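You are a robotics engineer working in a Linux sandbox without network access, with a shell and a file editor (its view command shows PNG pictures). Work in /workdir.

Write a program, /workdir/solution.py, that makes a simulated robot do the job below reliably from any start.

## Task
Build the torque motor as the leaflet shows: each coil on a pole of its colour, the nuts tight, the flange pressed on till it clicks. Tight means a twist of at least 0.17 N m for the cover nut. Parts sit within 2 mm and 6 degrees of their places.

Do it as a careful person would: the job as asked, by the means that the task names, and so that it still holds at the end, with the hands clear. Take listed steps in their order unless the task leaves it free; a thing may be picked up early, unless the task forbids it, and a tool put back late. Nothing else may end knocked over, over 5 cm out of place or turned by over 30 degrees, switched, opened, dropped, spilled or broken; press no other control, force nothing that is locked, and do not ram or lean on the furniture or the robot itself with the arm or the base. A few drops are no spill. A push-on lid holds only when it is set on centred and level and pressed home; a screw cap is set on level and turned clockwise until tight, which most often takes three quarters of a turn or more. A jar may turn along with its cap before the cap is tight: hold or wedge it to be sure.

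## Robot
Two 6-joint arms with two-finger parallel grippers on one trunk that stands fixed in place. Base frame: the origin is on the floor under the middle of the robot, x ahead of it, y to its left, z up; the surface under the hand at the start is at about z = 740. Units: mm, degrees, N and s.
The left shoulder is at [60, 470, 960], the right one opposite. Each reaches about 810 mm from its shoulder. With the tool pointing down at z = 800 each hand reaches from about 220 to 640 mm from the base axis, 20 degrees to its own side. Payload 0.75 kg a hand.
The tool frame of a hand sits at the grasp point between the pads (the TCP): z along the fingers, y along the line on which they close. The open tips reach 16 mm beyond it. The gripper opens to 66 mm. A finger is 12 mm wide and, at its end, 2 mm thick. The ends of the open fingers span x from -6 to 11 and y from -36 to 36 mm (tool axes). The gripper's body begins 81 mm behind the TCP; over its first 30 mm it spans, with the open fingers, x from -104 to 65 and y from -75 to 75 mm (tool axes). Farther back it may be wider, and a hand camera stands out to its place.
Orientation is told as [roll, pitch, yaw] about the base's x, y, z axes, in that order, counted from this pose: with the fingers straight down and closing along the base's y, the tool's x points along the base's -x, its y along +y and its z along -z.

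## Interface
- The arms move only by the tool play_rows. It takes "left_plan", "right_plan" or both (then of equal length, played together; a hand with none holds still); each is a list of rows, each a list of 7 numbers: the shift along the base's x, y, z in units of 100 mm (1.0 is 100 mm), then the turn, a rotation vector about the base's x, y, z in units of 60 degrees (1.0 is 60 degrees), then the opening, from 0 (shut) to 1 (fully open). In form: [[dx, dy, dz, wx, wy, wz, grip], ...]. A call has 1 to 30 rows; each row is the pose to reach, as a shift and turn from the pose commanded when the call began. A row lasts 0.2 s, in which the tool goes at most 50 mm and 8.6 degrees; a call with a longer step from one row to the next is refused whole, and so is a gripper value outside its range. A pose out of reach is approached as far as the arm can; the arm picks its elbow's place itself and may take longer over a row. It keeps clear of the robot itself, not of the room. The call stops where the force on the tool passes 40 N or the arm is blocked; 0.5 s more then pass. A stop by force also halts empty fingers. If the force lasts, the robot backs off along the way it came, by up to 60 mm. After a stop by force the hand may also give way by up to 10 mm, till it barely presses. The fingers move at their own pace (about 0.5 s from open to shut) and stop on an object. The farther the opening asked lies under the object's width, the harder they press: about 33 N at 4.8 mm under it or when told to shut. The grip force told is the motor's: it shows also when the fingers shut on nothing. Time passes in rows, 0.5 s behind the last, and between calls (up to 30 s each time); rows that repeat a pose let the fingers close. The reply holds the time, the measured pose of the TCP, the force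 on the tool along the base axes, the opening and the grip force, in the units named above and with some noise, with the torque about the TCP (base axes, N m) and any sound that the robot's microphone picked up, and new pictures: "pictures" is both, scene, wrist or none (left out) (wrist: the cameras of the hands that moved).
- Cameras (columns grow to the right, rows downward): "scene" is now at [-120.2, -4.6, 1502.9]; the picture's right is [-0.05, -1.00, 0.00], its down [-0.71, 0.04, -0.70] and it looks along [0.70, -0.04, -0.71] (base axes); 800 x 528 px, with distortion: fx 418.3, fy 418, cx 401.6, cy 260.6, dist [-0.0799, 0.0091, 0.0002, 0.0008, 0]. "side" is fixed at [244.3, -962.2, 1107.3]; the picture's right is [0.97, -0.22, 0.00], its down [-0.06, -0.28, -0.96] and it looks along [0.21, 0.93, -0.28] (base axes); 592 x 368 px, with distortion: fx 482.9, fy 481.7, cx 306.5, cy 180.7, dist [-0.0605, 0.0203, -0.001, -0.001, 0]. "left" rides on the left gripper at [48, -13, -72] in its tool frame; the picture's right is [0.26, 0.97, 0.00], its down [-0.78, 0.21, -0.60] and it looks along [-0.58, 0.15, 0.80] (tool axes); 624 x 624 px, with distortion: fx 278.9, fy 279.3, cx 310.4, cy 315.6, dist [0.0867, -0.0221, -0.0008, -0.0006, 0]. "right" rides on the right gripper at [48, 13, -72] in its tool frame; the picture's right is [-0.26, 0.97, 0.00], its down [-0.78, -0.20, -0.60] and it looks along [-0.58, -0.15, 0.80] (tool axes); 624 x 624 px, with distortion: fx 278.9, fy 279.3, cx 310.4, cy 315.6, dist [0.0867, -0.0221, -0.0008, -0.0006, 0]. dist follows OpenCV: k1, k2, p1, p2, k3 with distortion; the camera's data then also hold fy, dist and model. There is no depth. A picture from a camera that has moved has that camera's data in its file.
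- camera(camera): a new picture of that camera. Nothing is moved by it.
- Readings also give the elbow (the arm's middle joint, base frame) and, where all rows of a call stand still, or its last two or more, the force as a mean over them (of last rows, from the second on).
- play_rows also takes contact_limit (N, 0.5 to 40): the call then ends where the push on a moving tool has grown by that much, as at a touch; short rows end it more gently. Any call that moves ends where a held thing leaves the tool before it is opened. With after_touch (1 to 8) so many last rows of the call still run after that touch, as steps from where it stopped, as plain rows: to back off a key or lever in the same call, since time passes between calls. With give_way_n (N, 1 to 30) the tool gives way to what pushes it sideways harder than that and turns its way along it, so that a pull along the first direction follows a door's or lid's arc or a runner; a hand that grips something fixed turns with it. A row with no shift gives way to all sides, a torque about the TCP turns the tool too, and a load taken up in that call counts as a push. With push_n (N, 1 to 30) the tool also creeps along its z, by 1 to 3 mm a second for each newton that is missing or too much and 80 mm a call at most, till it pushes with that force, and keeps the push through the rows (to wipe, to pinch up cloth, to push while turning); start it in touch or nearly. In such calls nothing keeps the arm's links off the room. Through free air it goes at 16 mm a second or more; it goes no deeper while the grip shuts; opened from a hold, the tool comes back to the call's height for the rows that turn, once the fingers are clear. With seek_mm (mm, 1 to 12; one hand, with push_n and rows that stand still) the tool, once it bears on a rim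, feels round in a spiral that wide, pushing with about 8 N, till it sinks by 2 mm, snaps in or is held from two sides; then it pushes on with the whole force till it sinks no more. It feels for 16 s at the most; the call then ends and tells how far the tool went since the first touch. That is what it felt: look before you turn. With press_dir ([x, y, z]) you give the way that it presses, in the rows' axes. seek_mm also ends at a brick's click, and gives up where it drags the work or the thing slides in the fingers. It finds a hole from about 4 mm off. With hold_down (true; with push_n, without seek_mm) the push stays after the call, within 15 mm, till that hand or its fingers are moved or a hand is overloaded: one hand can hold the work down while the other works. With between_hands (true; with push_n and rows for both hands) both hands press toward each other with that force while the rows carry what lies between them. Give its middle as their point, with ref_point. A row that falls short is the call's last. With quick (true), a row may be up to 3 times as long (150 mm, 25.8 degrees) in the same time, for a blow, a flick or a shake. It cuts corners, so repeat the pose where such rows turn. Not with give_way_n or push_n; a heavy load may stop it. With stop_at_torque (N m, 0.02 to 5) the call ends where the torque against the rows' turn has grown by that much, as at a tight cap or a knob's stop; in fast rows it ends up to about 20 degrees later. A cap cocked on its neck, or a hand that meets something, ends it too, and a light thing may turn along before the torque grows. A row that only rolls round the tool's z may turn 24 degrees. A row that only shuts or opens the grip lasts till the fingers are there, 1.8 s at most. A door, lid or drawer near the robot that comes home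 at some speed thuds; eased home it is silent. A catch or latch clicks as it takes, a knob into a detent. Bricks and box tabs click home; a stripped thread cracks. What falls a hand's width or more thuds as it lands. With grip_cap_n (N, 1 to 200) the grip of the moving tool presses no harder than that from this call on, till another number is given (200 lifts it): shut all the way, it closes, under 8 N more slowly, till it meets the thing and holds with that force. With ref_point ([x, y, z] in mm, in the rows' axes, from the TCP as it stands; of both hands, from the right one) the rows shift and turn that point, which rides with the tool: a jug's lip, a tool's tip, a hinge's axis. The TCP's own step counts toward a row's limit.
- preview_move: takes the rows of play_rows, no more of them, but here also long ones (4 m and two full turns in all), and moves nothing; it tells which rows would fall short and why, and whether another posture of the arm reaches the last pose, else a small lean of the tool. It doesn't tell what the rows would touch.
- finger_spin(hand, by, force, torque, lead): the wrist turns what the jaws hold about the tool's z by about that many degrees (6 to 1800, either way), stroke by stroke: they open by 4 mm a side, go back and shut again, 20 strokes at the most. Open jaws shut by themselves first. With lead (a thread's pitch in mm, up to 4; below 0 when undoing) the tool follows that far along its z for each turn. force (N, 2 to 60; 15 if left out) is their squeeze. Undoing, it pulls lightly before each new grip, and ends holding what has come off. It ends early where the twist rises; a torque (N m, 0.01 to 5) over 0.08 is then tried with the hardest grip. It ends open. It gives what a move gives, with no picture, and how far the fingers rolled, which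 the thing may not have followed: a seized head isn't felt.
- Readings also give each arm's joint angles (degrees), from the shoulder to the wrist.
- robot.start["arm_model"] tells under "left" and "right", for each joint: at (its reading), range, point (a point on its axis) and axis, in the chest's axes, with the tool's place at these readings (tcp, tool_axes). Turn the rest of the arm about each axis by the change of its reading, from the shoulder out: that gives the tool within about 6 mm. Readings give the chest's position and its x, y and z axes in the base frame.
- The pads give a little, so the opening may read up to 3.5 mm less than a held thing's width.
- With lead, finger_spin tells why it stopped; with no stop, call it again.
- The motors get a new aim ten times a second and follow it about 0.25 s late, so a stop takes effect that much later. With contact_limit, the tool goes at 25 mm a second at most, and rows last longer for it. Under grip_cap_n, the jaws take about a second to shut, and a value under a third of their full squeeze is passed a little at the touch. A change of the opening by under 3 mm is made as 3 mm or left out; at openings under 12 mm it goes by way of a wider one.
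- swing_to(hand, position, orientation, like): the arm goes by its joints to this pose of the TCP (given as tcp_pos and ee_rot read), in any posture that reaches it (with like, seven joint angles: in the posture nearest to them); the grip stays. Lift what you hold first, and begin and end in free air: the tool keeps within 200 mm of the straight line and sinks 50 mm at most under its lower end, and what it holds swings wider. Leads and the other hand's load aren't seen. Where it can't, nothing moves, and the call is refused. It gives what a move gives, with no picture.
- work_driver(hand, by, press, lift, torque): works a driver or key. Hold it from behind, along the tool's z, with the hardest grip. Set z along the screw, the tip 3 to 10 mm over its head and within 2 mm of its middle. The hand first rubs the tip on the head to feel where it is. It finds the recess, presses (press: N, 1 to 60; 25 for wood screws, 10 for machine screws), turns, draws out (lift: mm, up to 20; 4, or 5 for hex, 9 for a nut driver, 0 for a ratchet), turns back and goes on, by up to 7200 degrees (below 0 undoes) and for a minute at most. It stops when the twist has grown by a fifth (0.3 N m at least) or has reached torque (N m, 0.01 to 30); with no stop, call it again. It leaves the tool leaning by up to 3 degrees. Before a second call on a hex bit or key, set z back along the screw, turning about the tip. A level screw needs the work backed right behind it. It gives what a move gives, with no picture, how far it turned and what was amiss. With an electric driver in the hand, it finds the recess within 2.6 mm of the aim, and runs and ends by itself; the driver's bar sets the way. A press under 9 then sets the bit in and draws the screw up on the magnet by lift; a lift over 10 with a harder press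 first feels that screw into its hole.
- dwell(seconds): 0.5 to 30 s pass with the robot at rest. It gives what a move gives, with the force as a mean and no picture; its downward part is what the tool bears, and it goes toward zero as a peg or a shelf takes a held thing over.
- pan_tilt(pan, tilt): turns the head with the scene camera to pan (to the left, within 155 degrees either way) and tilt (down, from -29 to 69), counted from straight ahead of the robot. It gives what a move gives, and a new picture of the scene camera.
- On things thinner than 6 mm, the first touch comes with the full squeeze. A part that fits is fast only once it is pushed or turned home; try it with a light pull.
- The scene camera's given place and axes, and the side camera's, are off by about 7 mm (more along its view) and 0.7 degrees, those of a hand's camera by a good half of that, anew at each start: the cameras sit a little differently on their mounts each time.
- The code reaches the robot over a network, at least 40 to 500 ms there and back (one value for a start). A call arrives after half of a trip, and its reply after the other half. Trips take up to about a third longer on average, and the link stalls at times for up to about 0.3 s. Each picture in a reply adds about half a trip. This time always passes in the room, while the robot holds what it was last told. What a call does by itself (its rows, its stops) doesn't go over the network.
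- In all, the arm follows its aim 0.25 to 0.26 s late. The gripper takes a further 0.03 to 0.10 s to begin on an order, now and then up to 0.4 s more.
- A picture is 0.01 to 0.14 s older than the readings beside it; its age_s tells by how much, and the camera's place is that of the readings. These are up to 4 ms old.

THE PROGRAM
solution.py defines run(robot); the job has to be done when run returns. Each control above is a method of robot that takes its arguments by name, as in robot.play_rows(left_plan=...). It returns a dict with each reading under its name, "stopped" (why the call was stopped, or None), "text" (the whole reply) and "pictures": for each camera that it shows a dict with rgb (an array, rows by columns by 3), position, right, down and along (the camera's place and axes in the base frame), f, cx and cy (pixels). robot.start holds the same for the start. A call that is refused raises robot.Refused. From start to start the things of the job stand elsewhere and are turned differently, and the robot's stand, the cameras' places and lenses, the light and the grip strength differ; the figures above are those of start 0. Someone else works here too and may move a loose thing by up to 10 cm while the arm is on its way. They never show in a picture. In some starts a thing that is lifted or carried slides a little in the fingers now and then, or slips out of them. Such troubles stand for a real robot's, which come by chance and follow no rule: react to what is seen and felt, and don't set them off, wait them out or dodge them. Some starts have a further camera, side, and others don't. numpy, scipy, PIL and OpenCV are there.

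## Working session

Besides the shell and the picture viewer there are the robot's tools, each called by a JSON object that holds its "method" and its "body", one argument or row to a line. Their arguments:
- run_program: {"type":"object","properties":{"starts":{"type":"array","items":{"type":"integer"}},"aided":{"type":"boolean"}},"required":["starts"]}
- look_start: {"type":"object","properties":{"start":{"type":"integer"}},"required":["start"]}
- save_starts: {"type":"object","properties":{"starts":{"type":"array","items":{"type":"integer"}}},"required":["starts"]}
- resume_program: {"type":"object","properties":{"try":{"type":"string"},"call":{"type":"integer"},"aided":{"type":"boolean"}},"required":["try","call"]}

Start 0 reads:
time_s: 0.0
left_tcp_pos: [343.3, 87.5, 995.6]
left_ee_rot: [0.7, 0.5, 0.0]
left_force: [-1.3, -0.3, -0.4]
left_ft_torque: [-0.03, 0.0, 0.03]
left_opening: 66.1
left_grip_force: 0.1
left_joint angles: [53.5, 24.7, 0.0, 67.7, 0.0, 88.5, 53.5]
left_elbow: [167.1, 326.0, 1208.1]
right_tcp_pos: [383.6, -275.0, 997.7]
right_ee_rot: [-0.2, 0.5, 0.1]
right_force: [-0.1, 0.4, 0.2]
right_ft_torque: [-0.02, 0.0, -0.02]
right_opening: 66.1
right_grip_force: 0.1
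right_joint angles: [31.0, 4.9, 0.0, 95.9, 0.0, 79.7, 30.9]
right_elbow: [133.2, -425.9, 1254.0]
chest position: [0.0, 0.2, 960.1]
chest axes: [[1.0, 0.0004, 0.0], [-0.0004, 1.0, 0.0], [0.0, 0.0, 1.0]]
head pan, tilt: [-3.0, 45.2]
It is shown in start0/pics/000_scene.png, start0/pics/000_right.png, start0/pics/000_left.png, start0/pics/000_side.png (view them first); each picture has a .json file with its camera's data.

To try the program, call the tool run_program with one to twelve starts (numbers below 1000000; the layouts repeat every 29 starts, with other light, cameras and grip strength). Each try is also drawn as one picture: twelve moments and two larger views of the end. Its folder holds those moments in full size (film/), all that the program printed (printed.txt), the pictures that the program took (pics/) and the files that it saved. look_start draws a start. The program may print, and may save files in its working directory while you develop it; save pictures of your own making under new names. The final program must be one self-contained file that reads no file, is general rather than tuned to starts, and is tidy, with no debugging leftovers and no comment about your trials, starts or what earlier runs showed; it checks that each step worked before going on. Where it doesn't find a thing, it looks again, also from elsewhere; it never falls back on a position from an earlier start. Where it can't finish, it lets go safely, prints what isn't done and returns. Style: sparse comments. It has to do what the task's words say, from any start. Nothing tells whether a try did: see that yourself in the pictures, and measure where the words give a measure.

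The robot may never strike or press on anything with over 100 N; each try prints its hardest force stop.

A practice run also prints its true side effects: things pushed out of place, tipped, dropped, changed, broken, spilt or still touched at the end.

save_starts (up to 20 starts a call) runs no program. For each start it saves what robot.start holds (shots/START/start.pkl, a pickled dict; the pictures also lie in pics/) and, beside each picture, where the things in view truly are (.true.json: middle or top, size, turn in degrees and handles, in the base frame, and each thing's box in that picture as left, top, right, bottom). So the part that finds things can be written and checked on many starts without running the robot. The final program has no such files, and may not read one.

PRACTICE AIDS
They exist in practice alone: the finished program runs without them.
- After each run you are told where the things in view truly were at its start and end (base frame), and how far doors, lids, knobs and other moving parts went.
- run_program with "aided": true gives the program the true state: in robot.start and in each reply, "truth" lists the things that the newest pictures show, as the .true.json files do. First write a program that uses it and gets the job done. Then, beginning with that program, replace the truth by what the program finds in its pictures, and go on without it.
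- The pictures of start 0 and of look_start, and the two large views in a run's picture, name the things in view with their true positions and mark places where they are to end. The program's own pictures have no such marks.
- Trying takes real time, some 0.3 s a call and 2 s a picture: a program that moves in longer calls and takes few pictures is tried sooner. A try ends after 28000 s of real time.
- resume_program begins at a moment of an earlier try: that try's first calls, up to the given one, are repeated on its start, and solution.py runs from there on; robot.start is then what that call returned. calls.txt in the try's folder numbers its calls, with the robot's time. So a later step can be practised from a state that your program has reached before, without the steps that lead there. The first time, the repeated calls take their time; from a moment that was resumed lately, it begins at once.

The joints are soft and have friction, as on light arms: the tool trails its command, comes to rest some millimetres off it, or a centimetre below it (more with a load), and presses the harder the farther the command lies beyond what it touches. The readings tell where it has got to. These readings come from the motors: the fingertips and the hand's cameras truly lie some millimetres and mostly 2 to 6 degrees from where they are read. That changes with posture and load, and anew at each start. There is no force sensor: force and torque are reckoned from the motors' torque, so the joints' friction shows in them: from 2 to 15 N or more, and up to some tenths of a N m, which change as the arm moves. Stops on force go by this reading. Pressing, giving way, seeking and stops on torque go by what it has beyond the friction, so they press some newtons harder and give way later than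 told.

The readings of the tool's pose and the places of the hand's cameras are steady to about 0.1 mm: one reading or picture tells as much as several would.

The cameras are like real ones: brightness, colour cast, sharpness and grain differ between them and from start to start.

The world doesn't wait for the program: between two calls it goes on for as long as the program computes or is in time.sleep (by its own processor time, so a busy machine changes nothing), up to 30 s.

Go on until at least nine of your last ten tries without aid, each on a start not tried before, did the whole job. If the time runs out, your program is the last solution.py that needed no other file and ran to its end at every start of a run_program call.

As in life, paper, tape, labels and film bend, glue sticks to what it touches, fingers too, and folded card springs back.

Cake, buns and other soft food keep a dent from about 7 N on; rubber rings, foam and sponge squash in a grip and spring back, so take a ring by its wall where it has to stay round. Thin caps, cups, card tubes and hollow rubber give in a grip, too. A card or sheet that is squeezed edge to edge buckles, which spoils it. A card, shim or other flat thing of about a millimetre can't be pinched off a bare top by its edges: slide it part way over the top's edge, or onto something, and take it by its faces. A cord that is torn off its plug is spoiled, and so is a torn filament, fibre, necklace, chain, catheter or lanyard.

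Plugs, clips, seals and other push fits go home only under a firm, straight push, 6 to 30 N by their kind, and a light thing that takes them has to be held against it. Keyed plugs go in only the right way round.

```bash
cd /workdir; ls -laR . | head -50; for f in start0/pics/*.json; do echo $f; cat $f; echo; done; nproc; free -g; python3 -c "import numpy, scipy, cv2, PIL; print(numpy.__version__, scipy.__version__, cv2.__version__, PIL.__version__)"; python3 --version; pip list 2>/dev/null
```

```text
.:
total 16
drwxr-xr-x  4 agent agent 4096 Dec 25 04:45 .
drwxr-xr-x 22 root  root  4096 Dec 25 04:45 ..
drwxr-xr-x  2 agent agent 4096 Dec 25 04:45 pics
drwxr-xr-x  3 agent agent 4096 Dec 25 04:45 start0

./pics:
total 8
drwxr-xr-x 2 agent agent 4096 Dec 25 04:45 .
drwxr-xr-x 4 agent agent 4096 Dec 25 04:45 ..

./start0:
total 12
drwxr-xr-x 3 agent agent 4096 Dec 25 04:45 .
drwxr-xr-x 4 agent agent 4096 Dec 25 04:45 ..
drwxr-xr-x 2 agent agent 4096 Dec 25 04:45 pics

./start0/pics:
total 2068
drwxr-xr-x 2 agent agent   4096 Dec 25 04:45 .
drwxr-xr-x 3 agent agent   4096 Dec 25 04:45 ..
-rw-r--r-- 1 agent agent    274 Jan  1  1970 000_left.json
-rw-r--r-- 1 agent agent 605261 Jan  1  1970 000_left.png
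-rw-r--r-- 1 agent agent    278 Jan  1  1970 000_right.json
-rw-r--r-- 1 agent agent 548915 Jan  1  1970 000_right.png
-rw-r--r-- 1 agent agent    274 Jan  1  1970 000_scene.json
-rw-r--r-- 1 agent agent 573861 Jan  1  1970 000_scene.png
-rw-r--r-- 1 agent agent    274 Jan  1  1970 000_side.json
-rw-r--r-- 1 agent agent 356049 Jan  1  1970 000_side.png
start0/pics/000_left.json
{"position": [295.4, 73.4, 1068.4], "right": [-0.2583, 0.966, 0.0131], "down": [0.7803, 0.2006, 0.5924], "along": [0.5697, 0.1632, -0.8055], "f": 278.9, "cx": 310.4, "cy": 315.6, "fy": 279.3, "dist": [0.0867, -0.0221, -0.0008, -0.0006, 0], "model": "radial", "age_s": 0.024}
start0/pics/000_right.json
{"position": [334.9, -263.0, 1070.5], "right": [0.2526, 0.9676, -0.0072], "down": [0.7815, -0.1996, 0.5912], "along": [0.5706, -0.155, -0.8065], "f": 278.9, "cx": 310.4, "cy": 315.6, "fy": 279.3, "dist": [0.0867, -0.0221, -0.0008, -0.0006, 0], "model": "radial", "age_s": 0.031}
start0/pics/000_scene.json
{"position": [-120.2, -4.6, 1502.9], "right": [-0.0523, -0.9986, 0.0], "down": [-0.7092, 0.0371, -0.7041], "along": [0.7031, -0.0368, -0.7101], "f": 418.3, "cx": 401.6, "cy": 260.6, "fy": 418.0, "dist": [-0.0799, 0.0091, 0.0002, 0.0008, 0], "model": "radial", "age_s": 0.03}
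start0/pics/000_side.json
{"position": [244.3, -962.2, 1107.3], "right": [0.9747, -0.2234, 0.0], "down": [-0.0635, -0.277, -0.9588], "along": [0.2142, 0.9345, -0.2842], "f": 482.9, "cx": 306.5, "cy": 180.7, "fy": 481.7, "dist": [-0.0605, 0.0203, -0.001, -0.001, 0], "model": "radial", "age_s": 0.041}
2
               total        used        free      shared  buff/cache   available
Mem:               3           0           3           0           0           3
Swap:              0           0           0
2.3.5 1.16.1 4.12.0 12.3.0
Python 3.13.15
```

View /workdir/start0/pics/000_scene.png

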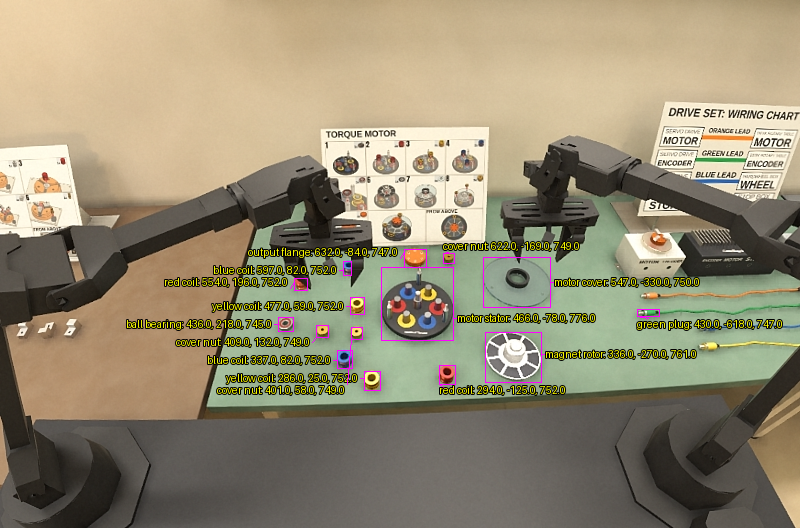

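View /workdir/start0/pics/000_right.png

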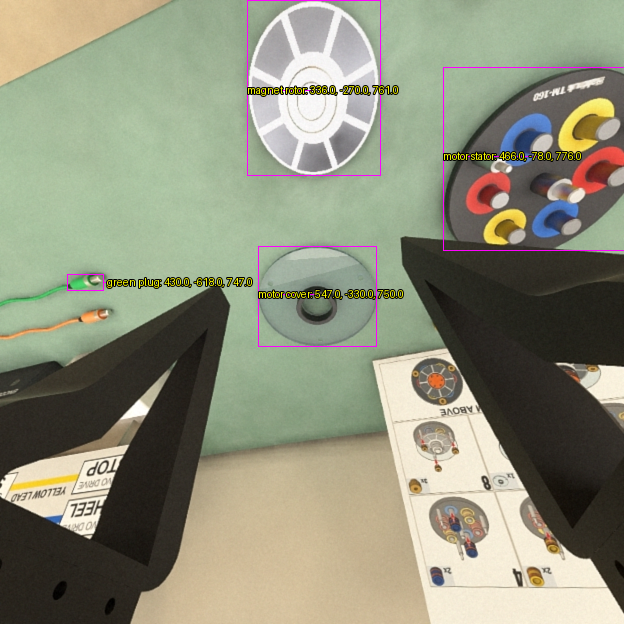

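View /workdir/start0/pics/000_left.png

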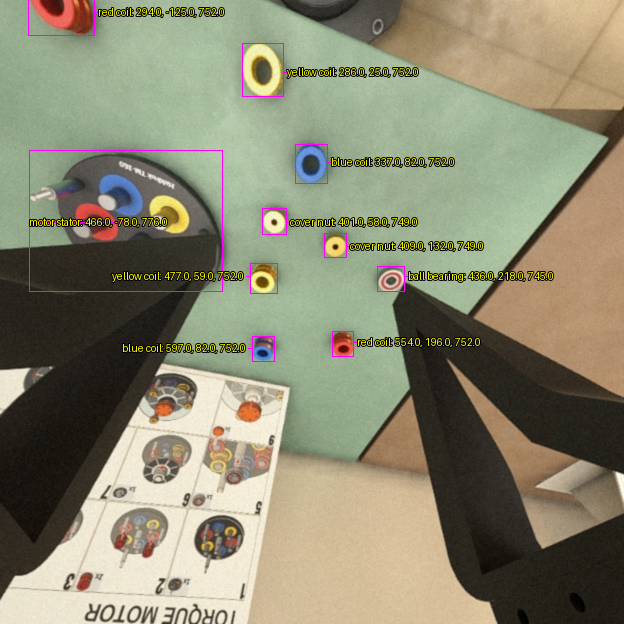

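View /workdir/start0/pics/000_side.png

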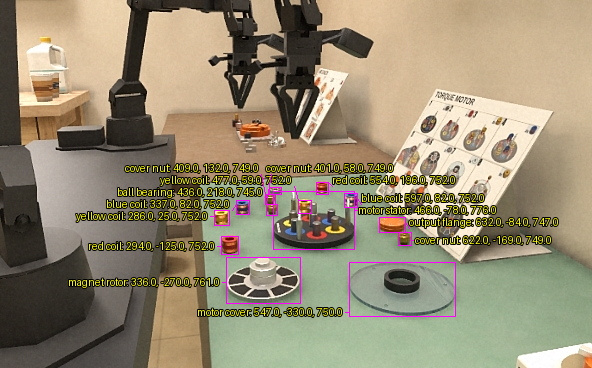

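{"method": "save_starts", "body": {
  "starts": [0,1,2,3,4,5,6,7,8,9,10,11,12,13,14,15,16,17,18,19]
}}

```text
shots/0: start.pkl, pics/000_scene.true.json, pics/000_right.true.json, pics/000_left.true.json, pics/000_side.true.json
shots/1: start.pkl, pics/000_scene.true.json, pics/000_right.true.json, pics/000_left.true.json, pics/000_side.true.json
shots/2: start.pkl, pics/000_scene.true.json, pics/000_right.true.json, pics/000_left.true.json, pics/000_side.true.json
shots/3: start.pkl, pics/000_scene.true.json, pics/000_right.true.json, pics/000_left.true.json, pics/000_side.true.json
shots/4: start.pkl, pics/000_scene.true.json, pics/000_right.true.json, pics/000_left.true.json, pics/000_side.true.json
shots/5: start.pkl, pics/000_scene.true.json, pics/000_right.true.json, pics/000_left.true.json, pics/000_side.true.json
shots/6: start.pkl, pics/000_scene.true.json, pics/000_right.true.json, pics/000_left.true.json, pics/000_side.true.json
shots/7: start.pkl, pics/000_scene.true.json, pics/000_right.true.json, pics/000_left.true.json, pics/000_side.true.json
shots/8: start.pkl, pics/000_scene.true.json, pics/000_right.true.json, pics/000_left.true.json, pics/000_side.true.json
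shots/9: start.pkl, pics/000_scene.true.json, pics/000_right.true.json, pics/000_left.true.json, pics/000_side.true.json
shots/10: start.pkl, pics/000_scene.true.json, pics/000_right.true.json, pics/000_left.true.json, pics/000_side.true.json
shots/11: start.pkl, pics/000_scene.true.json, pics/000_right.true.json, pics/000_left.true.json, pics/000_side.true.json
shots/12: start.pkl, pics/000_scene.true.json, pics/000_right.true.json, pics/000_left.true.json, pics/000_side.true.json
shots/13: start.pkl, pics/000_scene.true.json, pics/000_right.true.json, pics/000_left.true.json, pics/000_side.true.json
shots/14: start.pkl, pics/000_scene.true.json, pics/000_right.true.json, pics/000_left.true.json, pics/000_side.true.json
shots/15: start.pkl, pics/000_scene.true.json, pics/000_right.true.json, pics/000_left.true.json, pics/000_side.true.json
shots/16: start.pkl, pics/000_scene.true.json, pics/000_right.true.json, pics/000_left.true.json, pics/000_side.true.json
shots/17: start.pkl, pics/000_scene.true.json, pics/000_right.true.json, pics/000_left.true.json, pics/000_side.true.json
shots/18: start.pkl, pics/000_scene.true.json, pics/000_right.true.json, pics/000_left.true.json, pics/000_side.true.json
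shots/19: start.pkl, pics/000_scene.true.json, pics/000_right.true.json, pics/000_left.true.json, pics/000_side.true.json
```

{"method": "save_starts", "body": {
  "starts": [20,21,22,23,24,25,26,27,28]
}}

```text
shots/20: start.pkl, pics/000_scene.true.json, pics/000_right.true.json, pics/000_left.true.json, pics/000_side.true.json
shots/21: start.pkl, pics/000_scene.true.json, pics/000_right.true.json, pics/000_left.true.json, pics/000_side.true.json
shots/22: start.pkl, pics/000_scene.true.json, pics/000_right.true.json, pics/000_left.true.json, pics/000_side.true.json
shots/23: start.pkl, pics/000_scene.true.json, pics/000_right.true.json, pics/000_left.true.json, pics/000_side.true.json
shots/24: start.pkl, pics/000_scene.true.json, pics/000_right.true.json, pics/000_left.true.json, pics/000_side.true.json
shots/25: start.pkl, pics/000_scene.true.json, pics/000_right.true.json, pics/000_left.true.json, pics/000_side.true.json
shots/26: start.pkl, pics/000_scene.true.json, pics/000_right.true.json, pics/000_left.true.json, pics/000_side.true.json
shots/27: start.pkl, pics/000_scene.true.json, pics/000_right.true.json, pics/000_left.true.json, pics/000_side.true.json
shots/28: start.pkl, pics/000_scene.true.json, pics/000_right.true.json, pics/000_left.true.json, pics/000_side.true.json
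```

```bash
cd /workdir; ls shots/0 shots/0/pics; cat shots/0/pics/000_scene.true.json; echo; python3 -c "
import pickle
d=pickle.load(open('shots/0/start.pkl','rb'))
for k,v in d.items():
    if k=='pictures':
        for c,p in v.items():
            print(c,{a:(b.shape if hasattr(b,'shape') and b.ndim>1 else b) for a,b in p.items()})
    else: print(k,repr(v))
"
```

```text
shots/0:
pics
start.pkl

shots/0/pics:
000_left.json
000_left.png
000_left.true.json
000_right.json
000_right.png
000_right.true.json
000_scene.json
000_scene.png
000_scene.true.json
000_side.json
000_side.png
000_side.true.json
{"time_s": 0.0, "things": [{"name": "motor stator", "centre": [466.0, -78.0, 776.0], "size": [164.0, 164.0, 73.0], "yaw": -96.0, "tilt": 0, "foot_top_z": [740.0, 813.0], "box": [381, 267, 453, 340]}, {"name": "red coil", "centre": [294.0, -125.0, 752.0], "size": [30.0, 30.0, 24.0], "yaw": 9.0, "tilt": 0, "foot_top_z": [740.0, 764.0], "box": [439, 365, 455, 384]}, {"name": "yellow coil", "centre": [286.0, 25.0, 752.0], "size": [30.0, 30.0, 24.0], "yaw": 116.0, "tilt": 0, "foot_top_z": [740.0, 764.0], "box": [364, 371, 380, 390]}, {"name": "blue coil", "centre": [597.0, 82.0, 752.0], "size": [30.0, 30.0, 24.0], "yaw": -95.0, "tilt": 0, "foot_top_z": [740.0, 764.0], "box": [343, 261, 351, 275]}, {"name": "red coil", "centre": [554.0, 196.0, 752.0], "size": [30.0, 30.0, 24.0], "yaw": -66.0, "tilt": 0, "foot_top_z": [740.0, 764.0], "box": [294, 278, 307, 290]}, {"name": "yellow coil", "centre": [477.0, 59.0, 752.0], "size": [30.0, 30.0, 24.0], "yaw": 175.0, "tilt": 0, "foot_top_z": [740.0, 764.0], "box": [350, 297, 364, 314]}, {"name": "blue coil", "centre": [337.0, 82.0, 752.0], "size": [30.0, 30.0, 24.0], "yaw": -31.0, "tilt": 0, "foot_top_z": [740.0, 764.0], "box": [337, 350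, 352, 368]}, {"name": "ball bearing", "centre": [436.0, 218.0, 745.0], "size": [32.0, 32.0, 10.0], "yaw": 1.0, "tilt": 0, "foot_top_z": [740.0, 750.0], "box": [278, 317, 293, 331]}, {"name": "magnet rotor", "centre": [336.0, -270.0, 761.0], "size": [116.0, 116.0, 43.0], "yaw": -173.0, "tilt": 0, "foot_top_z": [740.0, 783.0], "box": [485, 332, 541, 382]}, {"name": "motor cover", "centre": [547.0, -330.0, 750.0], "size": [164.0, 164.0, 20.0], "yaw": -102.0, "tilt": 0, "foot_top_z": [740.0, 760.0], "box": [483, 257, 550, 307]}, {"name": "output flange", "centre": [632.0, -84.0, 747.0], "size": [54.0, 54.0, 15.0], "yaw": -3.0, "tilt": 0, "foot_top_z": [740.0, 755.0], "box": [404, 249, 426, 267]}, {"name": "cover nut", "centre": [401.0, 58.0, 749.0], "size": [25.0, 25.0, 19.0], "yaw": -72.0, "tilt": 0, "foot_top_z": [740.0, 759.0], "box": [351, 327, 362, 339]}, {"name": "cover nut", "centre": [622.0, -169.0, 749.0], "size": [25.0, 25.0, 19.0], "yaw": -144.0, "tilt": 0, "foot_top_z": [740.0, 759.0], "box": [443, 253, 454, 263]}, {"name": "cover nut", "centre": [409.0, 132.0, 749.0], "size": [25.0, 25.0, 19.0], "yaw": 145.0, "tilt": 0, "foot_top_z": [740.0, 759.0], "box": [316, 325, 328, 337]}, {"name": "green plug", "centre": [430.0, -618.0, 747.0], "size": [14.0, 14.0, 50.0], "yaw": 1.0, "tilt": 90, "foot_top_z": [740.0, 755.0], "box": [637, 309, 659, 316]}]}
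stopped None
text 'time_s: 0.0\nleft_tcp_pos: [343.3, 87.5, 995.6]\nleft_ee_rot: [0.7, 0.5, 0.0]\nleft_force: [-1.3, -0.3, -0.4]\nleft_ft_torque: [-0.03, 0.0, 0.03]\nleft_opening: 66.1\nleft_grip_force: 0.1\nleft_joint angles: [53.5, 24.7, 0.0, 67.7, 0.0, 88.5, 53.5]\nleft_elbow: [167.1, 326.0, 1208.1]\nright_tcp_pos: [383.6, -275.0, 997.7]\nright_ee_rot: [-0.2, 0.5, 0.1]\nright_force: [-0.1, 0.4, 0.2]\nright_ft_torque: [-0.02, 0.0, -0.02]\nright_opening: 66.1\nright_grip_force: 0.1\nright_joint angles: [31.0, 4.9, 0.0, 95.9, 0.0, 79.7, 30.9]\nright_elbow: [133.2, -425.9, 1254.0]\nchest position: [0.0, 0.2, 960.1]\nchest axes: [[1.0, 0.0004, 0.0], [-0.0004, 1.0, 0.0], [0.0, 0.0, 1.0]]\nhead pan, tilt: [-3.0, 45.2]'
time_s 0.0
left_tcp_pos [343.3, 87.5, 995.6]
left_ee_rot [0.7, 0.5, 0.0]
left_force [-1.3, -0.3, -0.4]
left_ft_torque [-0.03, 0.0, 0.03]
left_opening 66.1
left_grip_force 0.1
left_joint angles [53.5, 24.7, 0.0, 67.7, 0.0, 88.5, 53.5]
left_elbow [167.1, 326.0, 1208.1]
right_tcp_pos [383.6, -275.0, 997.7]
right_ee_rot [-0.2, 0.5, 0.1]
right_force [-0.1, 0.4, 0.2]
right_ft_torque [-0.02, 0.0, -0.02]
right_opening 66.1
right_grip_force 0.1
right_joint angles [31.0, 4.9, 0.0, 95.9, 0.0, 79.7, 30.9]
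right_elbow [133.2, -425.9, 1254.0]
chest position [0.0, 0.2, 960.1]
chest axes [[1.0, 0.0004, 0.0], [-0.0004, 1.0, 0.0], [0.0, 0.0, 1.0]]
head pan, tilt [-3.0, 45.2]
scene {'position': array([-120.2,   -4.6, 1502.9]), 'right': array([-0.0523, -0.9986,  0.    ]), 'down': array([-0.7092,  0.0371, -0.7041]), 'along': array([ 0.7031, -0.0368, -0.7101]), 'f': 418.3, 'cx': 401.6, 'cy': 260.6, 'fy': 418.0, 'dist': array([-0.0799,  0.0091,  0.0002,  0.0008,  0.    ]), 'model': 'radial', 'age_s': 0.03, 'rgb': (528, 800, 3)}
right {'position': array([ 334.9, -263. , 1070.5]), 'right': array([ 0.2526,  0.9676, -0.0072]), 'down': array([ 0.7815, -0.1996,  0.5912]), 'along': array([ 0.5706, -0.155 , -0.8065]), 'f': 278.9, 'cx': 310.4, 'cy': 315.6, 'fy': 279.3, 'dist': array([ 0.0867, -0.0221, -0.0008, -0.0006,  0.    ]), 'model': 'radial', 'age_s': 0.031, 'rgb': (624, 624, 3)}
left {'position': array([ 295.4,   73.4, 1068.4]), 'right': array([-0.2583,  0.966 ,  0.0131]), 'down': array([0.7803, 0.2006, 0.5924]), 'along': array([ 0.5697,  0.1632, -0.8055]), 'f': 278.9, 'cx': 310.4, 'cy': 315.6, 'fy': 279.3, 'dist': array([ 0.0867, -0.0221, -0.0008, -0.0006,  0.    ]), 'model': 'radial', 'age_s': 0.024, 'rgb': (624, 624, 3)}
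side {'position': array([ 244.3, -962.2, 1107.3]), 'right': array([ 0.9747, -0.2234,  0.    ]), 'down': array([-0.0635, -0.277 , -0.9588]), 'along': array([ 0.2142,  0.9345, -0.2842]), 'f': 482.9, 'cx': 306.5, 'cy': 180.7, 'fy': 481.7, 'dist': array([-0.0605,  0.0203, -0.001 , -0.001 ,  0.    ]), 'model': 'radial', 'age_s': 0.041, 'rgb': (368, 592, 3)}
arm_model {'left': {'at': [53.51, 24.69, 0.0, 67.68, -0.01, 88.51, 53.46], 'range': [[-175.0, 175.0], [-104.0, 70.0], [0.0, 0.0], [2.0, 178.0], [-175.0, 175.0], [-105.0, 126.0], [-175.0, 175.0]], 'point': [[60.0, 470.0, -48.0], [60.0, 470.0, 0.0], [60.0, 470.0, 0.0], [166.7, 325.8, 247.7], [285.5, 165.1, 239.4], [345.0, 84.8, 235.3], [344.0, 86.1, 130.6]], 'axis': [[0.0, 0.0, -1.0], [0.8039, 0.5947, 0.0], [0.0, 0.0, 0.0], [0.8039, 0.5947, 0.0], [-0.5942, 0.8033, 0.0413], [0.804, 0.5947, 0.0002], [0.0089, -0.0124, 0.9999]], 'slides': [False, False, False, False, False, False, False], 'tcp': [343.3, 87.3, 35.6], 'tool_axes': [[-1.0, 0.0, 0.0081], [0.0001, 0.9999, 0.0124], [-0.0081, 0.0124, -0.9999]]}, 'right': {'at': [31.04, 4.9, 0.0, 95.92, 0.05, 79.74, 30.89], 'range': [[-175.0, 175.0], [-104.0, 70.0], [0.0, 0.0], [2.0, 178.0], [-175.0, 175.0], [-105.0, 126.0], [-175.0, 175.0]], 'point': [[60.0, -470.0, -48.1], [60.0, -470.0, 0.0], [60.0, -470.0, 0.0], [132.8, -426.2, 293.8], [301.1, -324.9, 256.3], [385.3, -274.3, 237.5], [384.4, -274.7, 132.7]], 'axis': [[0.0, 0.0, 1.0], [-0.5156, 0.8568, 0.0], [0.0, 0.0, 0.0], [-0.5156, 0.8568, 0.0], [0.8416, 0.5065, -0.1878], [-0.5155, 0.8569, 0.0008], [-0.0087, -0.0043, -1.0]], 'slides': [False, False, False, False, False, False, False], 'tcp': [383.6, -275.1, 37.8], 'tool_axes': [[-1.0, -0.0016, 0.008], [-0.0017, 1.0, -0.0043], [-0.0079, -0.0043, -1.0]]}}
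```

```bash
cd /workdir; mkdir -p dev; cat > dev/crop.py <<'E'
import sys,cv2
# crop.py in x0 y0 x1 y1 scale out
f=sys.argv[1]; x0,y0,x1,y1=map(int,sys.argv[2:6]); s=float(sys.argv[6]); out=sys.argv[7] if len(sys.argv)>7 else '/tmp/c.png'
im=cv2.imread(f)[y0:y1,x0:x1]
cv2.imwrite(out,cv2.resize(im,None,fx=s,fy=s,interpolation=cv2.INTER_CUBIC))
E
python3 dev/crop.py shots/0/pics/000_scene.png 270 120 570 400 4 /tmp/c.png
python3 - <<'E'
import json,glob,pickle
for s in range(29):
    T={}
    for c in ['scene','left','right','side']:
        try: d=json.load(open(f'/workdir/shots/{s}/pics/000_{c}.true.json'))
        except Exception as e: print('no',c); continue
        for t in d['things']:
            T.setdefault((t['name'],tuple(t['centre'])),(t,[]))[1].append(c)
    st=pickle.load(open(f'/workdir/shots/{s}/start.pkl','rb'))
    print('==',s,st['head pan, tilt'],st['left_tcp_pos'],st['right_tcp_pos'],list(st['pictures']))
    print('   ','; '.join(f"{k[0]} {[int(x) for x in k[1]]}{'' if 'scene' in v[1] else '*'}"+(f" yaw{v[0]['yaw']} sz{v[0]['size']}" if k[0]=='motor stator' else '') for k,v in sorted(T.items())))
E
```

```text
== 0 [-3.0, 45.2] [343.3, 87.5, 995.6] [383.6, -275.0, 997.7] ['scene', 'right', 'left', 'side']
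    ball bearing [436, 218, 745]; blue coil [337, 82, 752]; blue coil [597, 82, 752]; cover nut [401, 58, 749]; cover nut [409, 132, 749]; cover nut [622, -169, 749]; green plug [430, -618, 747]; magnet rotor [336, -270, 761]; motor cover [547, -330, 750]; motor stator [466, -78, 776] yaw-96.0 sz[164.0, 164.0, 73.0]; output flange [632, -84, 747]; red coil [294, -125, 752]; red coil [554, 196, 752]; yellow coil [286, 25, 752]; yellow coil [477, 59, 752]
== 1 [-4.7, 49.9] [330.7, 126.5, 1055.3] [321.4, -148.0, 1036.7] ['scene', 'right', 'left', 'side']
    ball bearing [606, 42, 745]; blue coil [306, 172, 752]; blue coil [521, 39, 752]; cover nut [378, -209, 749]; cover nut [385, 169, 749]; cover nut [451, 97, 749]; magnet rotor [316, -306, 761]; motor cover [508, -407, 750]; motor stator [519, -97, 776] yaw3.0 sz[164.0, 164.0, 73.0]; output flange [658, 228, 747]; red coil [361, 238, 752]; red coil [543, 154, 752]; yellow coil [334, 0, 752]; yellow coil [356, -65, 752]
== 2 [1.6, 60.9] [310.5, 169.8, 1058.6] [286.5, -43.1, 1014.9] ['scene', 'right', 'left', 'side']
    ball bearing [609, 209, 745]; blue coil [308, 144, 752]; blue coil [521, 306, 752]; cover nut [306, 37, 749]; cover nut [353, 325, 749]; cover nut [604, 122, 749]; magnet rotor [328, -89, 761]; motor cover [532, -221, 750]; motor stator [472, 111, 776] yaw-83.0 sz[164.0, 164.0, 73.0]; output flange [351, 426, 747]; red coil [457, 245, 752]; red coil [616, 280, 752]; yellow coil [456, 388, 752]; yellow coil [662, 383, 752]
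== 3 [2.7, 57.7] [420.3, 247.6, 1009.4] [337.0, -107.6, 1021.5] ['scene', 'right', 'left', 'side']
    ball bearing [364, 135, 745]; blue coil [542, 385, 752]; blue coil [617, 185, 752]; cover nut [268, -78, 749]; cover nut [315, -12, 749]; cover nut [366, 51, 749]; magnet rotor [353, -267, 761]; motor cover [539, -218, 750]; motor stator [491, 113, 776] yaw-89.0 sz[164.0, 164.0, 73.0]; output flange [613, 272, 747]; red coil [320, -102, 752]; red coil [328, 326, 752]; yellow coil [343, 208, 752]; yellow coil [398, -45, 752]
== 4 [-8.6, 52.0] [272.0, 102.0, 1059.0] [363.2, -207.3, 1031.2] ['scene', 'right', 'left', 'side']
    ball bearing [383, 179, 745]; blue coil [342, -112, 752]; blue coil [472, 298, 752]; cover nut [341, -7, 749]; cover nut [442, 178, 749]; cover nut [495, 128, 749]; magnet rotor [326, -384, 761]; motor cover [531, -334, 750]; motor stator [473, -68, 776] yaw-89.0 sz[164.0, 164.0, 73.0]; output flange [603, 43, 747]; red coil [365, 74, 752]; red coil [612, 137, 752]; yellow coil [503, 182, 752]; yellow coil [603, 207, 752]
== 5 [8.7, 45.5] [417.7, 266.5, 1003.7] [327.9, -133.7, 1036.0] ['scene', 'right', 'left', 'side']
    ball bearing [426, 167, 745]; blue coil [384, 302, 752]; blue coil [648, 300, 752]; cover nut [361, -7, 749]; cover nut [539, 102, 749]; cover nut [593, 117, 749]; magnet rotor [333, -307, 761]; motor cover [536, -286, 750]; motor stator [488, -39, 776] yaw-91.0 sz[164.0, 164.0, 73.0]; output flange [508, 309, 747]; red coil [365, 218, 752]; red coil [628, -121, 752]; yellow coil [299, -83, 752]; yellow coil [307, 294, 752]
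== 6 [-6.2, 44.7] [348.9, 61.0, 995.9] [305.1, -179.5, 1090.5] ['scene', 'right', 'left', 'side']
    ball bearing [365, 178, 745]; blue coil [451, 66, 752]; blue coil [569, 265, 752]; cover nut [330, -180, 749]; cover nut [395, -34, 749]; cover nut [422, 15, 749]; magnet rotor [389, -291, 761]; motor cover [648, -398, 750]; motor stator [581, -113, 776] yaw163.0 sz[164.0, 164.0, 73.0]; output flange [644, 47, 747]; red coil [340, 35, 752]; red coil [505, 33, 752]; yellow coil [388, -114, 752]; yellow coil [427, 184, 752]
== 7 [-4.7, 51.9] [322.5, 146.0, 1012.7] [323.9, -142.0, 1037.0] ['scene', 'right', 'left', 'side']
    ball bearing [516, -74, 745]; blue coil [300, 177, 752]; blue coil [581, 172, 752]; cover nut [447, -53, 749]; cover nut [570, -12, 749]; cover nut [633, 116, 749]; magnet rotor [299, -183, 761]; motor cover [525, -257, 750]; motor stator [449, 96, 776] yaw-88.0 sz[164.0, 164.0, 73.0]; output flange [516, 279, 747]; red coil [545, 389, 752]; red coil [599, 240, 752]; yellow coil [300, 314, 752]; yellow coil [353, 273, 752]
== 8 [-6.3, 64.5] [337.8, 106.6, 1002.1] [356.2, -219.1, 1003.2] ['scene', 'right', 'left', 'side']
    ball bearing [470, 297, 745]; blue coil [384, 105, 752]; blue coil [437, 76, 752]; cover nut [287, 131, 749]; cover nut [308, -217, 749]; cover nut [586, -180, 749]; magnet rotor [314, -316, 761]; motor cover [524, -340, 750]; motor stator [460, -53, 776] yaw-89.0 sz[164.0, 164.0, 73.0]; output flange [577, 251, 747]; red coil [353, 179, 752]; red coil [594, 61, 752]; yellow coil [288, 218, 752]; yellow coil [597, -68, 752]
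== 9 [6.2, 47.7] [418.3, 764.8, 978.0] [322.0, -147.3, 1008.1] ['scene', 'right', 'left', 'side']
    ball bearing [304, 230, 745]; blue coil [524, 113, 752]; blue coil [598, 294, 752]; cover nut [327, 30, 749]; cover nut [373, -144, 749]; cover nut [494, 48, 749]; magnet rotor [307, -261, 761]; motor cover [545, -370, 750]; motor stator [564, -126, 776] yaw86.0 sz[164.0, 164.0, 73.0]; output flange [676, 275, 747]; red coil [397, 159, 752]; red coil [606, 137, 752]; small impeller [535, 840, 770]; yellow coil [349, -48, 752]; yellow coil [398, 223, 752]
== 10 [-12.1, 57.9] [341.1, 95.7, 1020.2] [368.7, -197.3, 1036.6] ['scene', 'right', 'left', 'side']
    ball bearing [303, 220, 745]; blue coil [413, 21, 752]; blue coil [596, 103, 752]; cover nut [275, -120, 749]; cover nut [611, -133, 749]; cover nut [622, 183, 749]; magnet rotor [349, -368, 761]; motor cover [584, -420, 750]; motor stator [468, -118, 776] yaw176.0 sz[164.0, 164.0, 73.0]; output flange [510, 60, 747]; red coil [443, 274, 752]; red coil [550, 167, 752]; yellow coil [339, 160, 752]; yellow coil [441, 92, 752]
== 11 [-3.7, 53.3] [314.0, 165.3, 1085.2] [335.3, -113.7, 1026.4] ['scene', 'right', 'left', 'side']
    ball bearing [444, 133, 745]; blue coil [355, 51, 752]; blue coil [366, 228, 752]; cover nut [326, -200, 749]; cover nut [380, -34, 749]; cover nut [641, 171, 749]; magnet rotor [390, -322, 761]; motor cover [573, -344, 750]; motor stator [540, -31, 776] yaw-85.0 sz[164.0, 164.0, 73.0]; output flange [477, 222, 747]; red coil [525, -214, 752]; red coil [653, 100, 752]; yellow coil [346, 134, 752]; yellow coil [675, 261, 752]
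== 12 [4.9, 44.2] [322.2, 147.9, 1051.8] [280.5, -72.3, 961.7] ['scene', 'right', 'left', 'side']
    ball bearing [345, 354, 745]; blue coil [527, 384, 752]; blue coil [571, 246, 752]; cover nut [303, 6, 749]; cover nut [328, 108, 749]; cover nut [369, 50, 749]; magnet rotor [348, -299, 761]; motor cover [637, -338, 750]; motor stator [504, 20, 776] yaw77.0 sz[164.0, 164.0, 73.0]; output flange [450, 275, 747]; red coil [373, 291, 752]; red coil [550, 177, 752]; yellow coil [338, 202, 752]; yellow coil [403, 171, 752]
== 13 [21.6, 48.9] [382.9, 295.6, 1064.3] [287.5, -37.0, 1014.3] ['scene', 'right', 'left', 'side']
    ball bearing [598, 268, 745]; blue coil [295, 366, 752]; blue coil [611, 177, 752]; cover nut [328, 57, 749]; cover nut [367, 308, 749]; cover nut [530, 49, 749]; green plug [430, -318, 747]; magnet rotor [386, -79, 761]; motor cover [622, -111, 750]; motor stator [453, 175, 776] yaw-98.0 sz[164.0, 164.0, 73.0]; orange plug [480, -348, 747]; output flange [545, 521, 747]; red coil [400, 359, 752]; red coil [599, 376, 752]; yellow coil [320, 308, 752]; yellow coil [461, 587, 752]
== 14 [-5.3, 43.5] [326.0, 139.2, 1008.7] [268.7, -109.5, 1080.2] ['scene', 'right', 'left', 'side']
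    ball bearing [325, 7, 745]; blue coil [272, 53, 752]; blue coil [361, -81, 752]; cover nut [335, 76, 749]; cover nut [412, 176, 749]; cover nut [636, 203, 749]; magnet rotor [305, -258, 761]; motor cover [552, -221, 750]; motor stator [535, 16, 776] yaw-138.0 sz[164.0, 164.0, 73.0]; output flange [580, 363, 747]; red coil [293, -62, 752]; red coil [359, 180, 752]; yellow coil [343, 261, 752]; yellow coil [546, 270, 752]
== 15 [-9.0, 57.8] [335.8, 114.2, 1041.1] [356.3, -219.5, 1018.5] ['scene', 'right', 'left', 'side']
    ball bearing [371, 236, 745]; blue coil [579, 100, 752]; blue coil [676, 212, 752]; cover nut [303, -200, 749]; cover nut [350, -149, 749]; cover nut [634, 119, 749]; magnet rotor [410, -265, 761]; motor cover [598, -284, 750]; motor stator [585, -50, 776] yaw-159.0 sz[164.0, 164.0, 73.0]; output flange [447, 168, 747]; red coil [311, 43, 752]; red coil [439, -11, 752]; yellow coil [368, -75, 752]; yellow coil [373, 151, 752]
== 16 [-5.0, 45.2] [280.3, 76.8, 1065.3] [405.8, -300.0, 1002.1] ['scene', 'right', 'left', 'side']
    ball bearing [595, 19, 745]; blue coil [449, 75, 752]; blue coil [552, 125, 752]; cover nut [291, -197, 749]; cover nut [436, 172, 749]; cover nut [615, 175, 749]; green plug [430, -568, 747]; magnet rotor [364, -301, 761]; motor cover [597, -392, 750]; motor stator [433, -58, 776] yaw79.0 sz[164.0, 164.0, 73.0]; orange plug [480, -598, 747]; output flange [388, 259, 747]; red coil [581, -61, 752]; red coil [598, 288, 752]; yellow coil [455, 338, 752]; yellow coil [514, 181, 752]
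== 17 [-10.0, 57.6] [340.0, 98.5, 990.6] [388.9, -236.9, 1021.2] ['scene', 'right', 'left', 'side']
    ball bearing [418, 24, 745]; blue coil [317, 61, 752]; blue coil [550, -8, 752]; cover nut [294, -160, 749]; cover nut [313, 123, 749]; cover nut [616, -26, 749]; leaflet [769, -140, 873]; magnet rotor [325, -409, 761]; motor cover [538, -390, 750]; motor stator [462, -144, 776] yaw-94.0 sz[164.0, 164.0, 73.0]; output flange [598, -150, 747]; red coil [334, -227, 752]; red coil [509, 51, 752]; yellow coil [393, 149, 752]; yellow coil [587, 204, 752]
== 18 [6.4, 59.1] [338.5, 245.8, 1017.9] [347.4, -68.3, 989.4] ['scene', 'right', 'left', 'side']
    ball bearing [313, 283, 745]; blue coil [343, 223, 752]; blue coil [380, 166, 752]; cover nut [289, 170, 749]; cover nut [347, 70, 749]; cover nut [483, 283, 749]; magnet rotor [336, -109, 761]; motor cover [521, -148, 750]; motor stator [512, 134, 776] yaw176.0 sz[164.0, 164.0, 73.0]; output flange [613, 272, 747]; red coil [340, 443, 752]; red coil [511, 346, 752]; yellow coil [373, 350, 752]; yellow coil [623, 364, 752]
== 19 [-7.2, 45.0] [328.9, 132.6, 1047.6] [354.7, -222.4, 1078.9] ['scene', 'right', 'left', 'side']
    ball bearing [617, 175, 745]; blue coil [330, 215, 752]; blue coil [416, 147, 752]; cover nut [353, 7, 749]; cover nut [362, 65, 749]; cover nut [500, 6, 749]; magnet rotor [362, -406, 761]; motor cover [537, -362, 750]; motor stator [474, -159, 776] yaw97.0 sz[164.0, 164.0, 73.0]; output flange [493, 201, 747]; red coil [577, 33, 752]; red coil [591, -27, 752]; yellow coil [427, 30, 752]; yellow coil [605, -171, 752]
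== 20 [2.8, 58.6] [310.2, 171.4, 1068.8] [282.7, -66.1, 1031.0] ['scene', 'right', 'left', 'side']
    ball bearing [435, 222, 745]; blue coil [292, 390, 752]; blue coil [583, 196, 752]; cover nut [343, -126, 749]; cover nut [345, 391, 749]; cover nut [354, -65, 749]; magnet rotor [347, -252, 761]; motor cover [557, -191, 750]; motor stator [486, 24, 776] yaw-85.0 sz[164.0, 164.0, 73.0]; output flange [531, 351, 747]; red coil [308, 69, 752]; red coil [316, -3, 752]; yellow coil [509, 205, 752]; yellow coil [613, 71, 752]
== 21 [9.4, 46.1] [469.1, 366.6, 1011.1] [348.2, -61.0, 959.1] ['scene', 'right', 'left', 'side']
    ball bearing [370, 440, 745]; blue coil [387, 137, 752]; blue coil [647, 368, 752]; cover nut [349, 296, 749]; cover nut [376, -22, 749]; cover nut [414, 279, 749]; magnet rotor [382, -227, 761]; motor cover [588, -164, 750]; motor stator [535, 63, 776] yaw-90.0 sz[164.0, 164.0, 73.0]; output flange [548, 396, 747]; red coil [625, 208, 752]; red coil [661, 143, 752]; yellow coil [452, 229, 752]; yellow coil [540, 300, 752]
== 22 [-2.3, 54.6] [345.0, 78.5, 986.6] [320.5, -150.8, 1022.0] ['scene', 'right', 'left', 'side']
    ball bearing [404, 183, 745]; blue coil [478, 13, 752]; blue coil [633, 162, 752]; cover nut [385, -59, 749]; cover nut [425, 26, 749]; cover nut [465, -52, 749]; magnet rotor [417, -208, 761]; motor cover [605, -283, 750]; motor stator [615, -68, 776] yaw4.0 sz[164.0, 164.0, 73.0]; output flange [485, 135, 747]; red coil [380, 356, 752]; red coil [482, 300, 752]; yellow coil [350, 234, 752]; yellow coil [400, 98, 752]
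== 23 [2.3, 42.3] [341.1, 95.4, 1010.6] [367.9, -200.0, 1037.8] ['scene', 'right', 'left', 'side']
    ball bearing [667, 238, 745]; blue coil [313, 61, 752]; blue coil [621, 293, 752]; cover nut [352, -186, 749]; cover nut [475, 196, 749]; cover nut [648, -87, 749]; magnet rotor [384, -308, 761]; motor cover [594, -333, 750]; motor stator [462, -26, 776] yaw-43.0 sz[164.0, 164.0, 73.0]; output flange [387, 273, 747]; red coil [379, 133, 752]; red coil [480, 345, 752]; yellow coil [557, 182, 752]; yellow coil [655, 57, 752]
== 24 [-20.6, 61.7] [351.8, 40.5, 980.1] [336.4, -249.4, 1074.4] ['scene', 'right', 'left', 'side']
    ball bearing [611, 9, 745]; blue coil [349, 47, 752]; blue coil [600, -151, 752]; cover nut [381, 145, 749]; cover nut [419, -49, 749]; cover nut [478, 44, 749]; magnet rotor [366, -484, 761]; motor cover [539, -414, 750]; motor stator [475, -201, 776] yaw-89.0 sz[164.0, 164.0, 73.0]; output flange [569, 160, 747]; red coil [578, -49, 752]; red coil [594, 72, 752]; yellow coil [285, 7, 752]; yellow coil [310, -56, 752]
== 25 [10.5, 57.4] [309.8, 172.3, 1071.6] [324.5, -142.4, 1037.1] ['scene', 'right', 'left', 'side']
    ball bearing [403, 348, 745]; blue coil [383, 93, 752]; blue coil [457, 168, 752]; cover nut [383, -33, 749]; cover nut [392, 268, 749]; cover nut [395, 172, 749]; magnet rotor [436, -265, 761]; motor cover [664, -253, 750]; motor stator [571, -4, 776] yaw-11.0 sz[164.0, 164.0, 73.0]; output flange [621, 314, 747]; red coil [530, 389, 752]; red coil [605, 146, 752]; yellow coil [408, 26, 752]; yellow coil [516, 192, 752]
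== 26 [-19.4, 48.5] [349.6, 56.0, 984.7] [367.5, -200.1, 1039.1] ['scene', 'right', 'left', 'side']
    ball bearing [482, 184, 745]; blue coil [387, -41, 752]; blue coil [401, 240, 752]; cover nut [348, -170, 749]; cover nut [446, 55, 749]; cover nut [563, -23, 749]; magnet rotor [395, -382, 761]; motor cover [684, -483, 750]; motor stator [518, -167, 776] yaw-92.0 sz[164.0, 164.0, 73.0]; output flange [657, 239, 747]; red coil [445, -17, 752]; red coil [538, 31, 752]; yellow coil [397, 123, 752]; yellow coil [618, -27, 752]
== 27 [-7.6, 41.8] [315.6, 161.4, 1078.3] [344.5, -80.9, 1023.6] ['scene', 'right', 'left', 'side']
    ball bearing [478, 164, 745]; blue coil [374, 64, 752]; blue coil [624, 181, 752]; cover nut [449, 224, 749]; cover nut [555, 129, 749]; cover nut [656, -96, 749]; magnet rotor [394, -223, 761]; motor cover [583, -230, 750]; motor stator [501, 2, 776] yaw-83.0 sz[164.0, 164.0, 73.0]; output flange [583, 353, 747]; red coil [376, -52, 752]; red coil [395, 209, 752]; yellow coil [379, 328, 752]; yellow coil [483, 296, 752]
== 28 [6.2, 48.2] [387.7, 155.6, 961.0] [333.4, -118.8, 1047.8] ['scene', 'right', 'left', 'side']
    ball bearing [307, 406, 745]; blue coil [527, 300, 752]; blue coil [595, 144, 752]; cover nut [328, -121, 749]; cover nut [416, 327, 749]; cover nut [587, 4, 749]; leaflet [773, -11, 873]; magnet rotor [329, -295, 761]; motor cover [557, -363, 750]; motor stator [465, 22, 776] yaw-90.0 sz[164.0, 164.0, 73.0]; output flange [342, 186, 747]; red coil [425, -168, 752]; red coil [649, 329, 752]; yellow coil [504, 215, 752]; yellow coil [612, 247, 752]
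```

View /tmp/c.png

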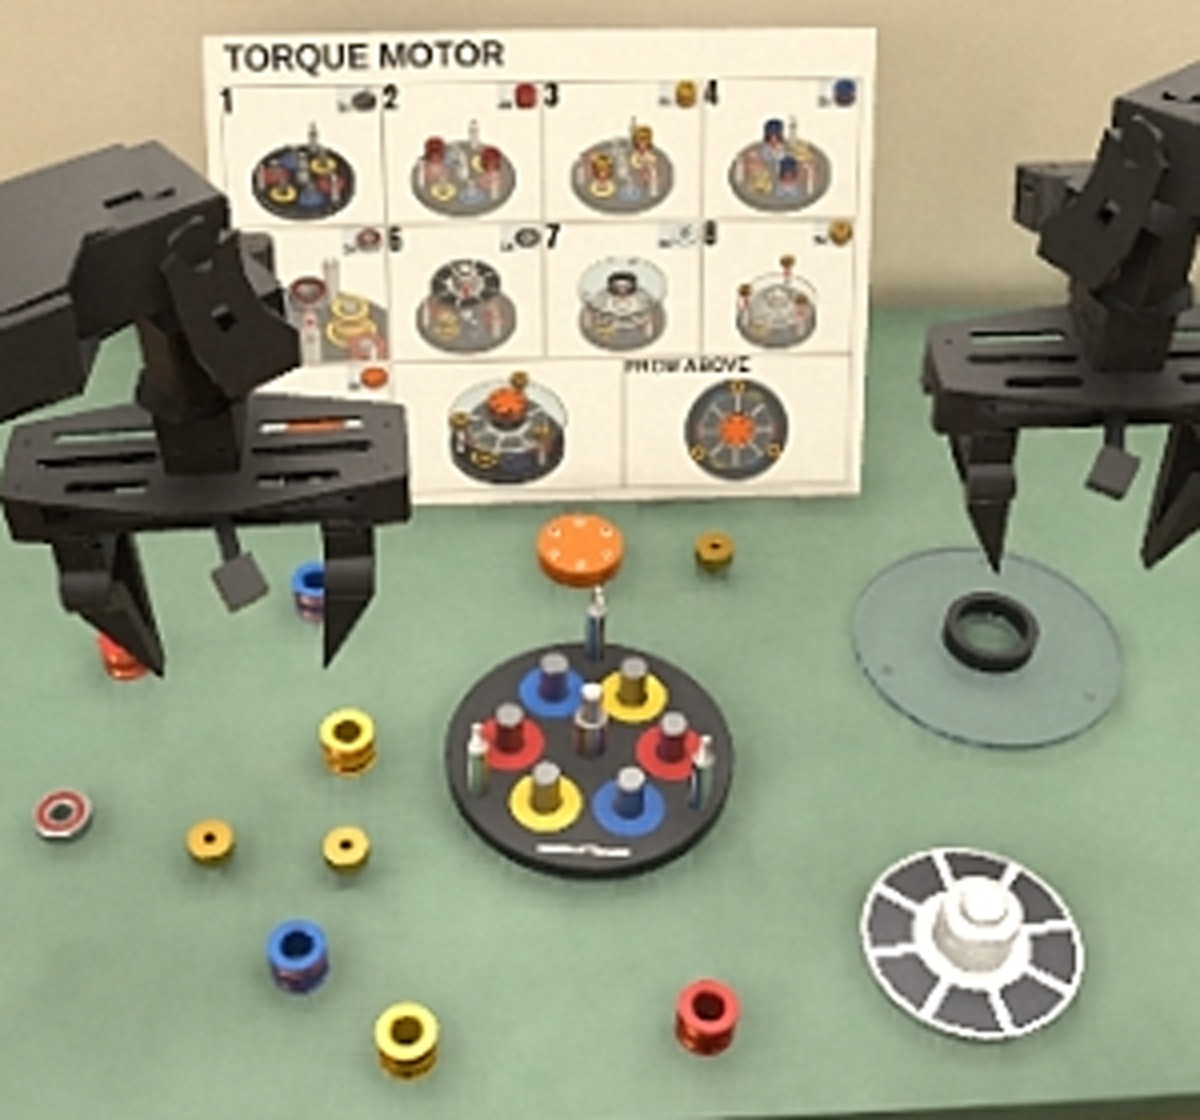

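```bash
cd /workdir; python3 - <<'E'
import cv2,numpy as np
ims=[cv2.imread(f'shots/{s}/pics/000_scene.png') for s in [1,2,6,9,13,22]]
cv2.imwrite('/tmp/c.png',np.vstack([np.hstack(ims[i:i+2]) for i in (0,2,4)]))
E
```

```text
(no output)
```

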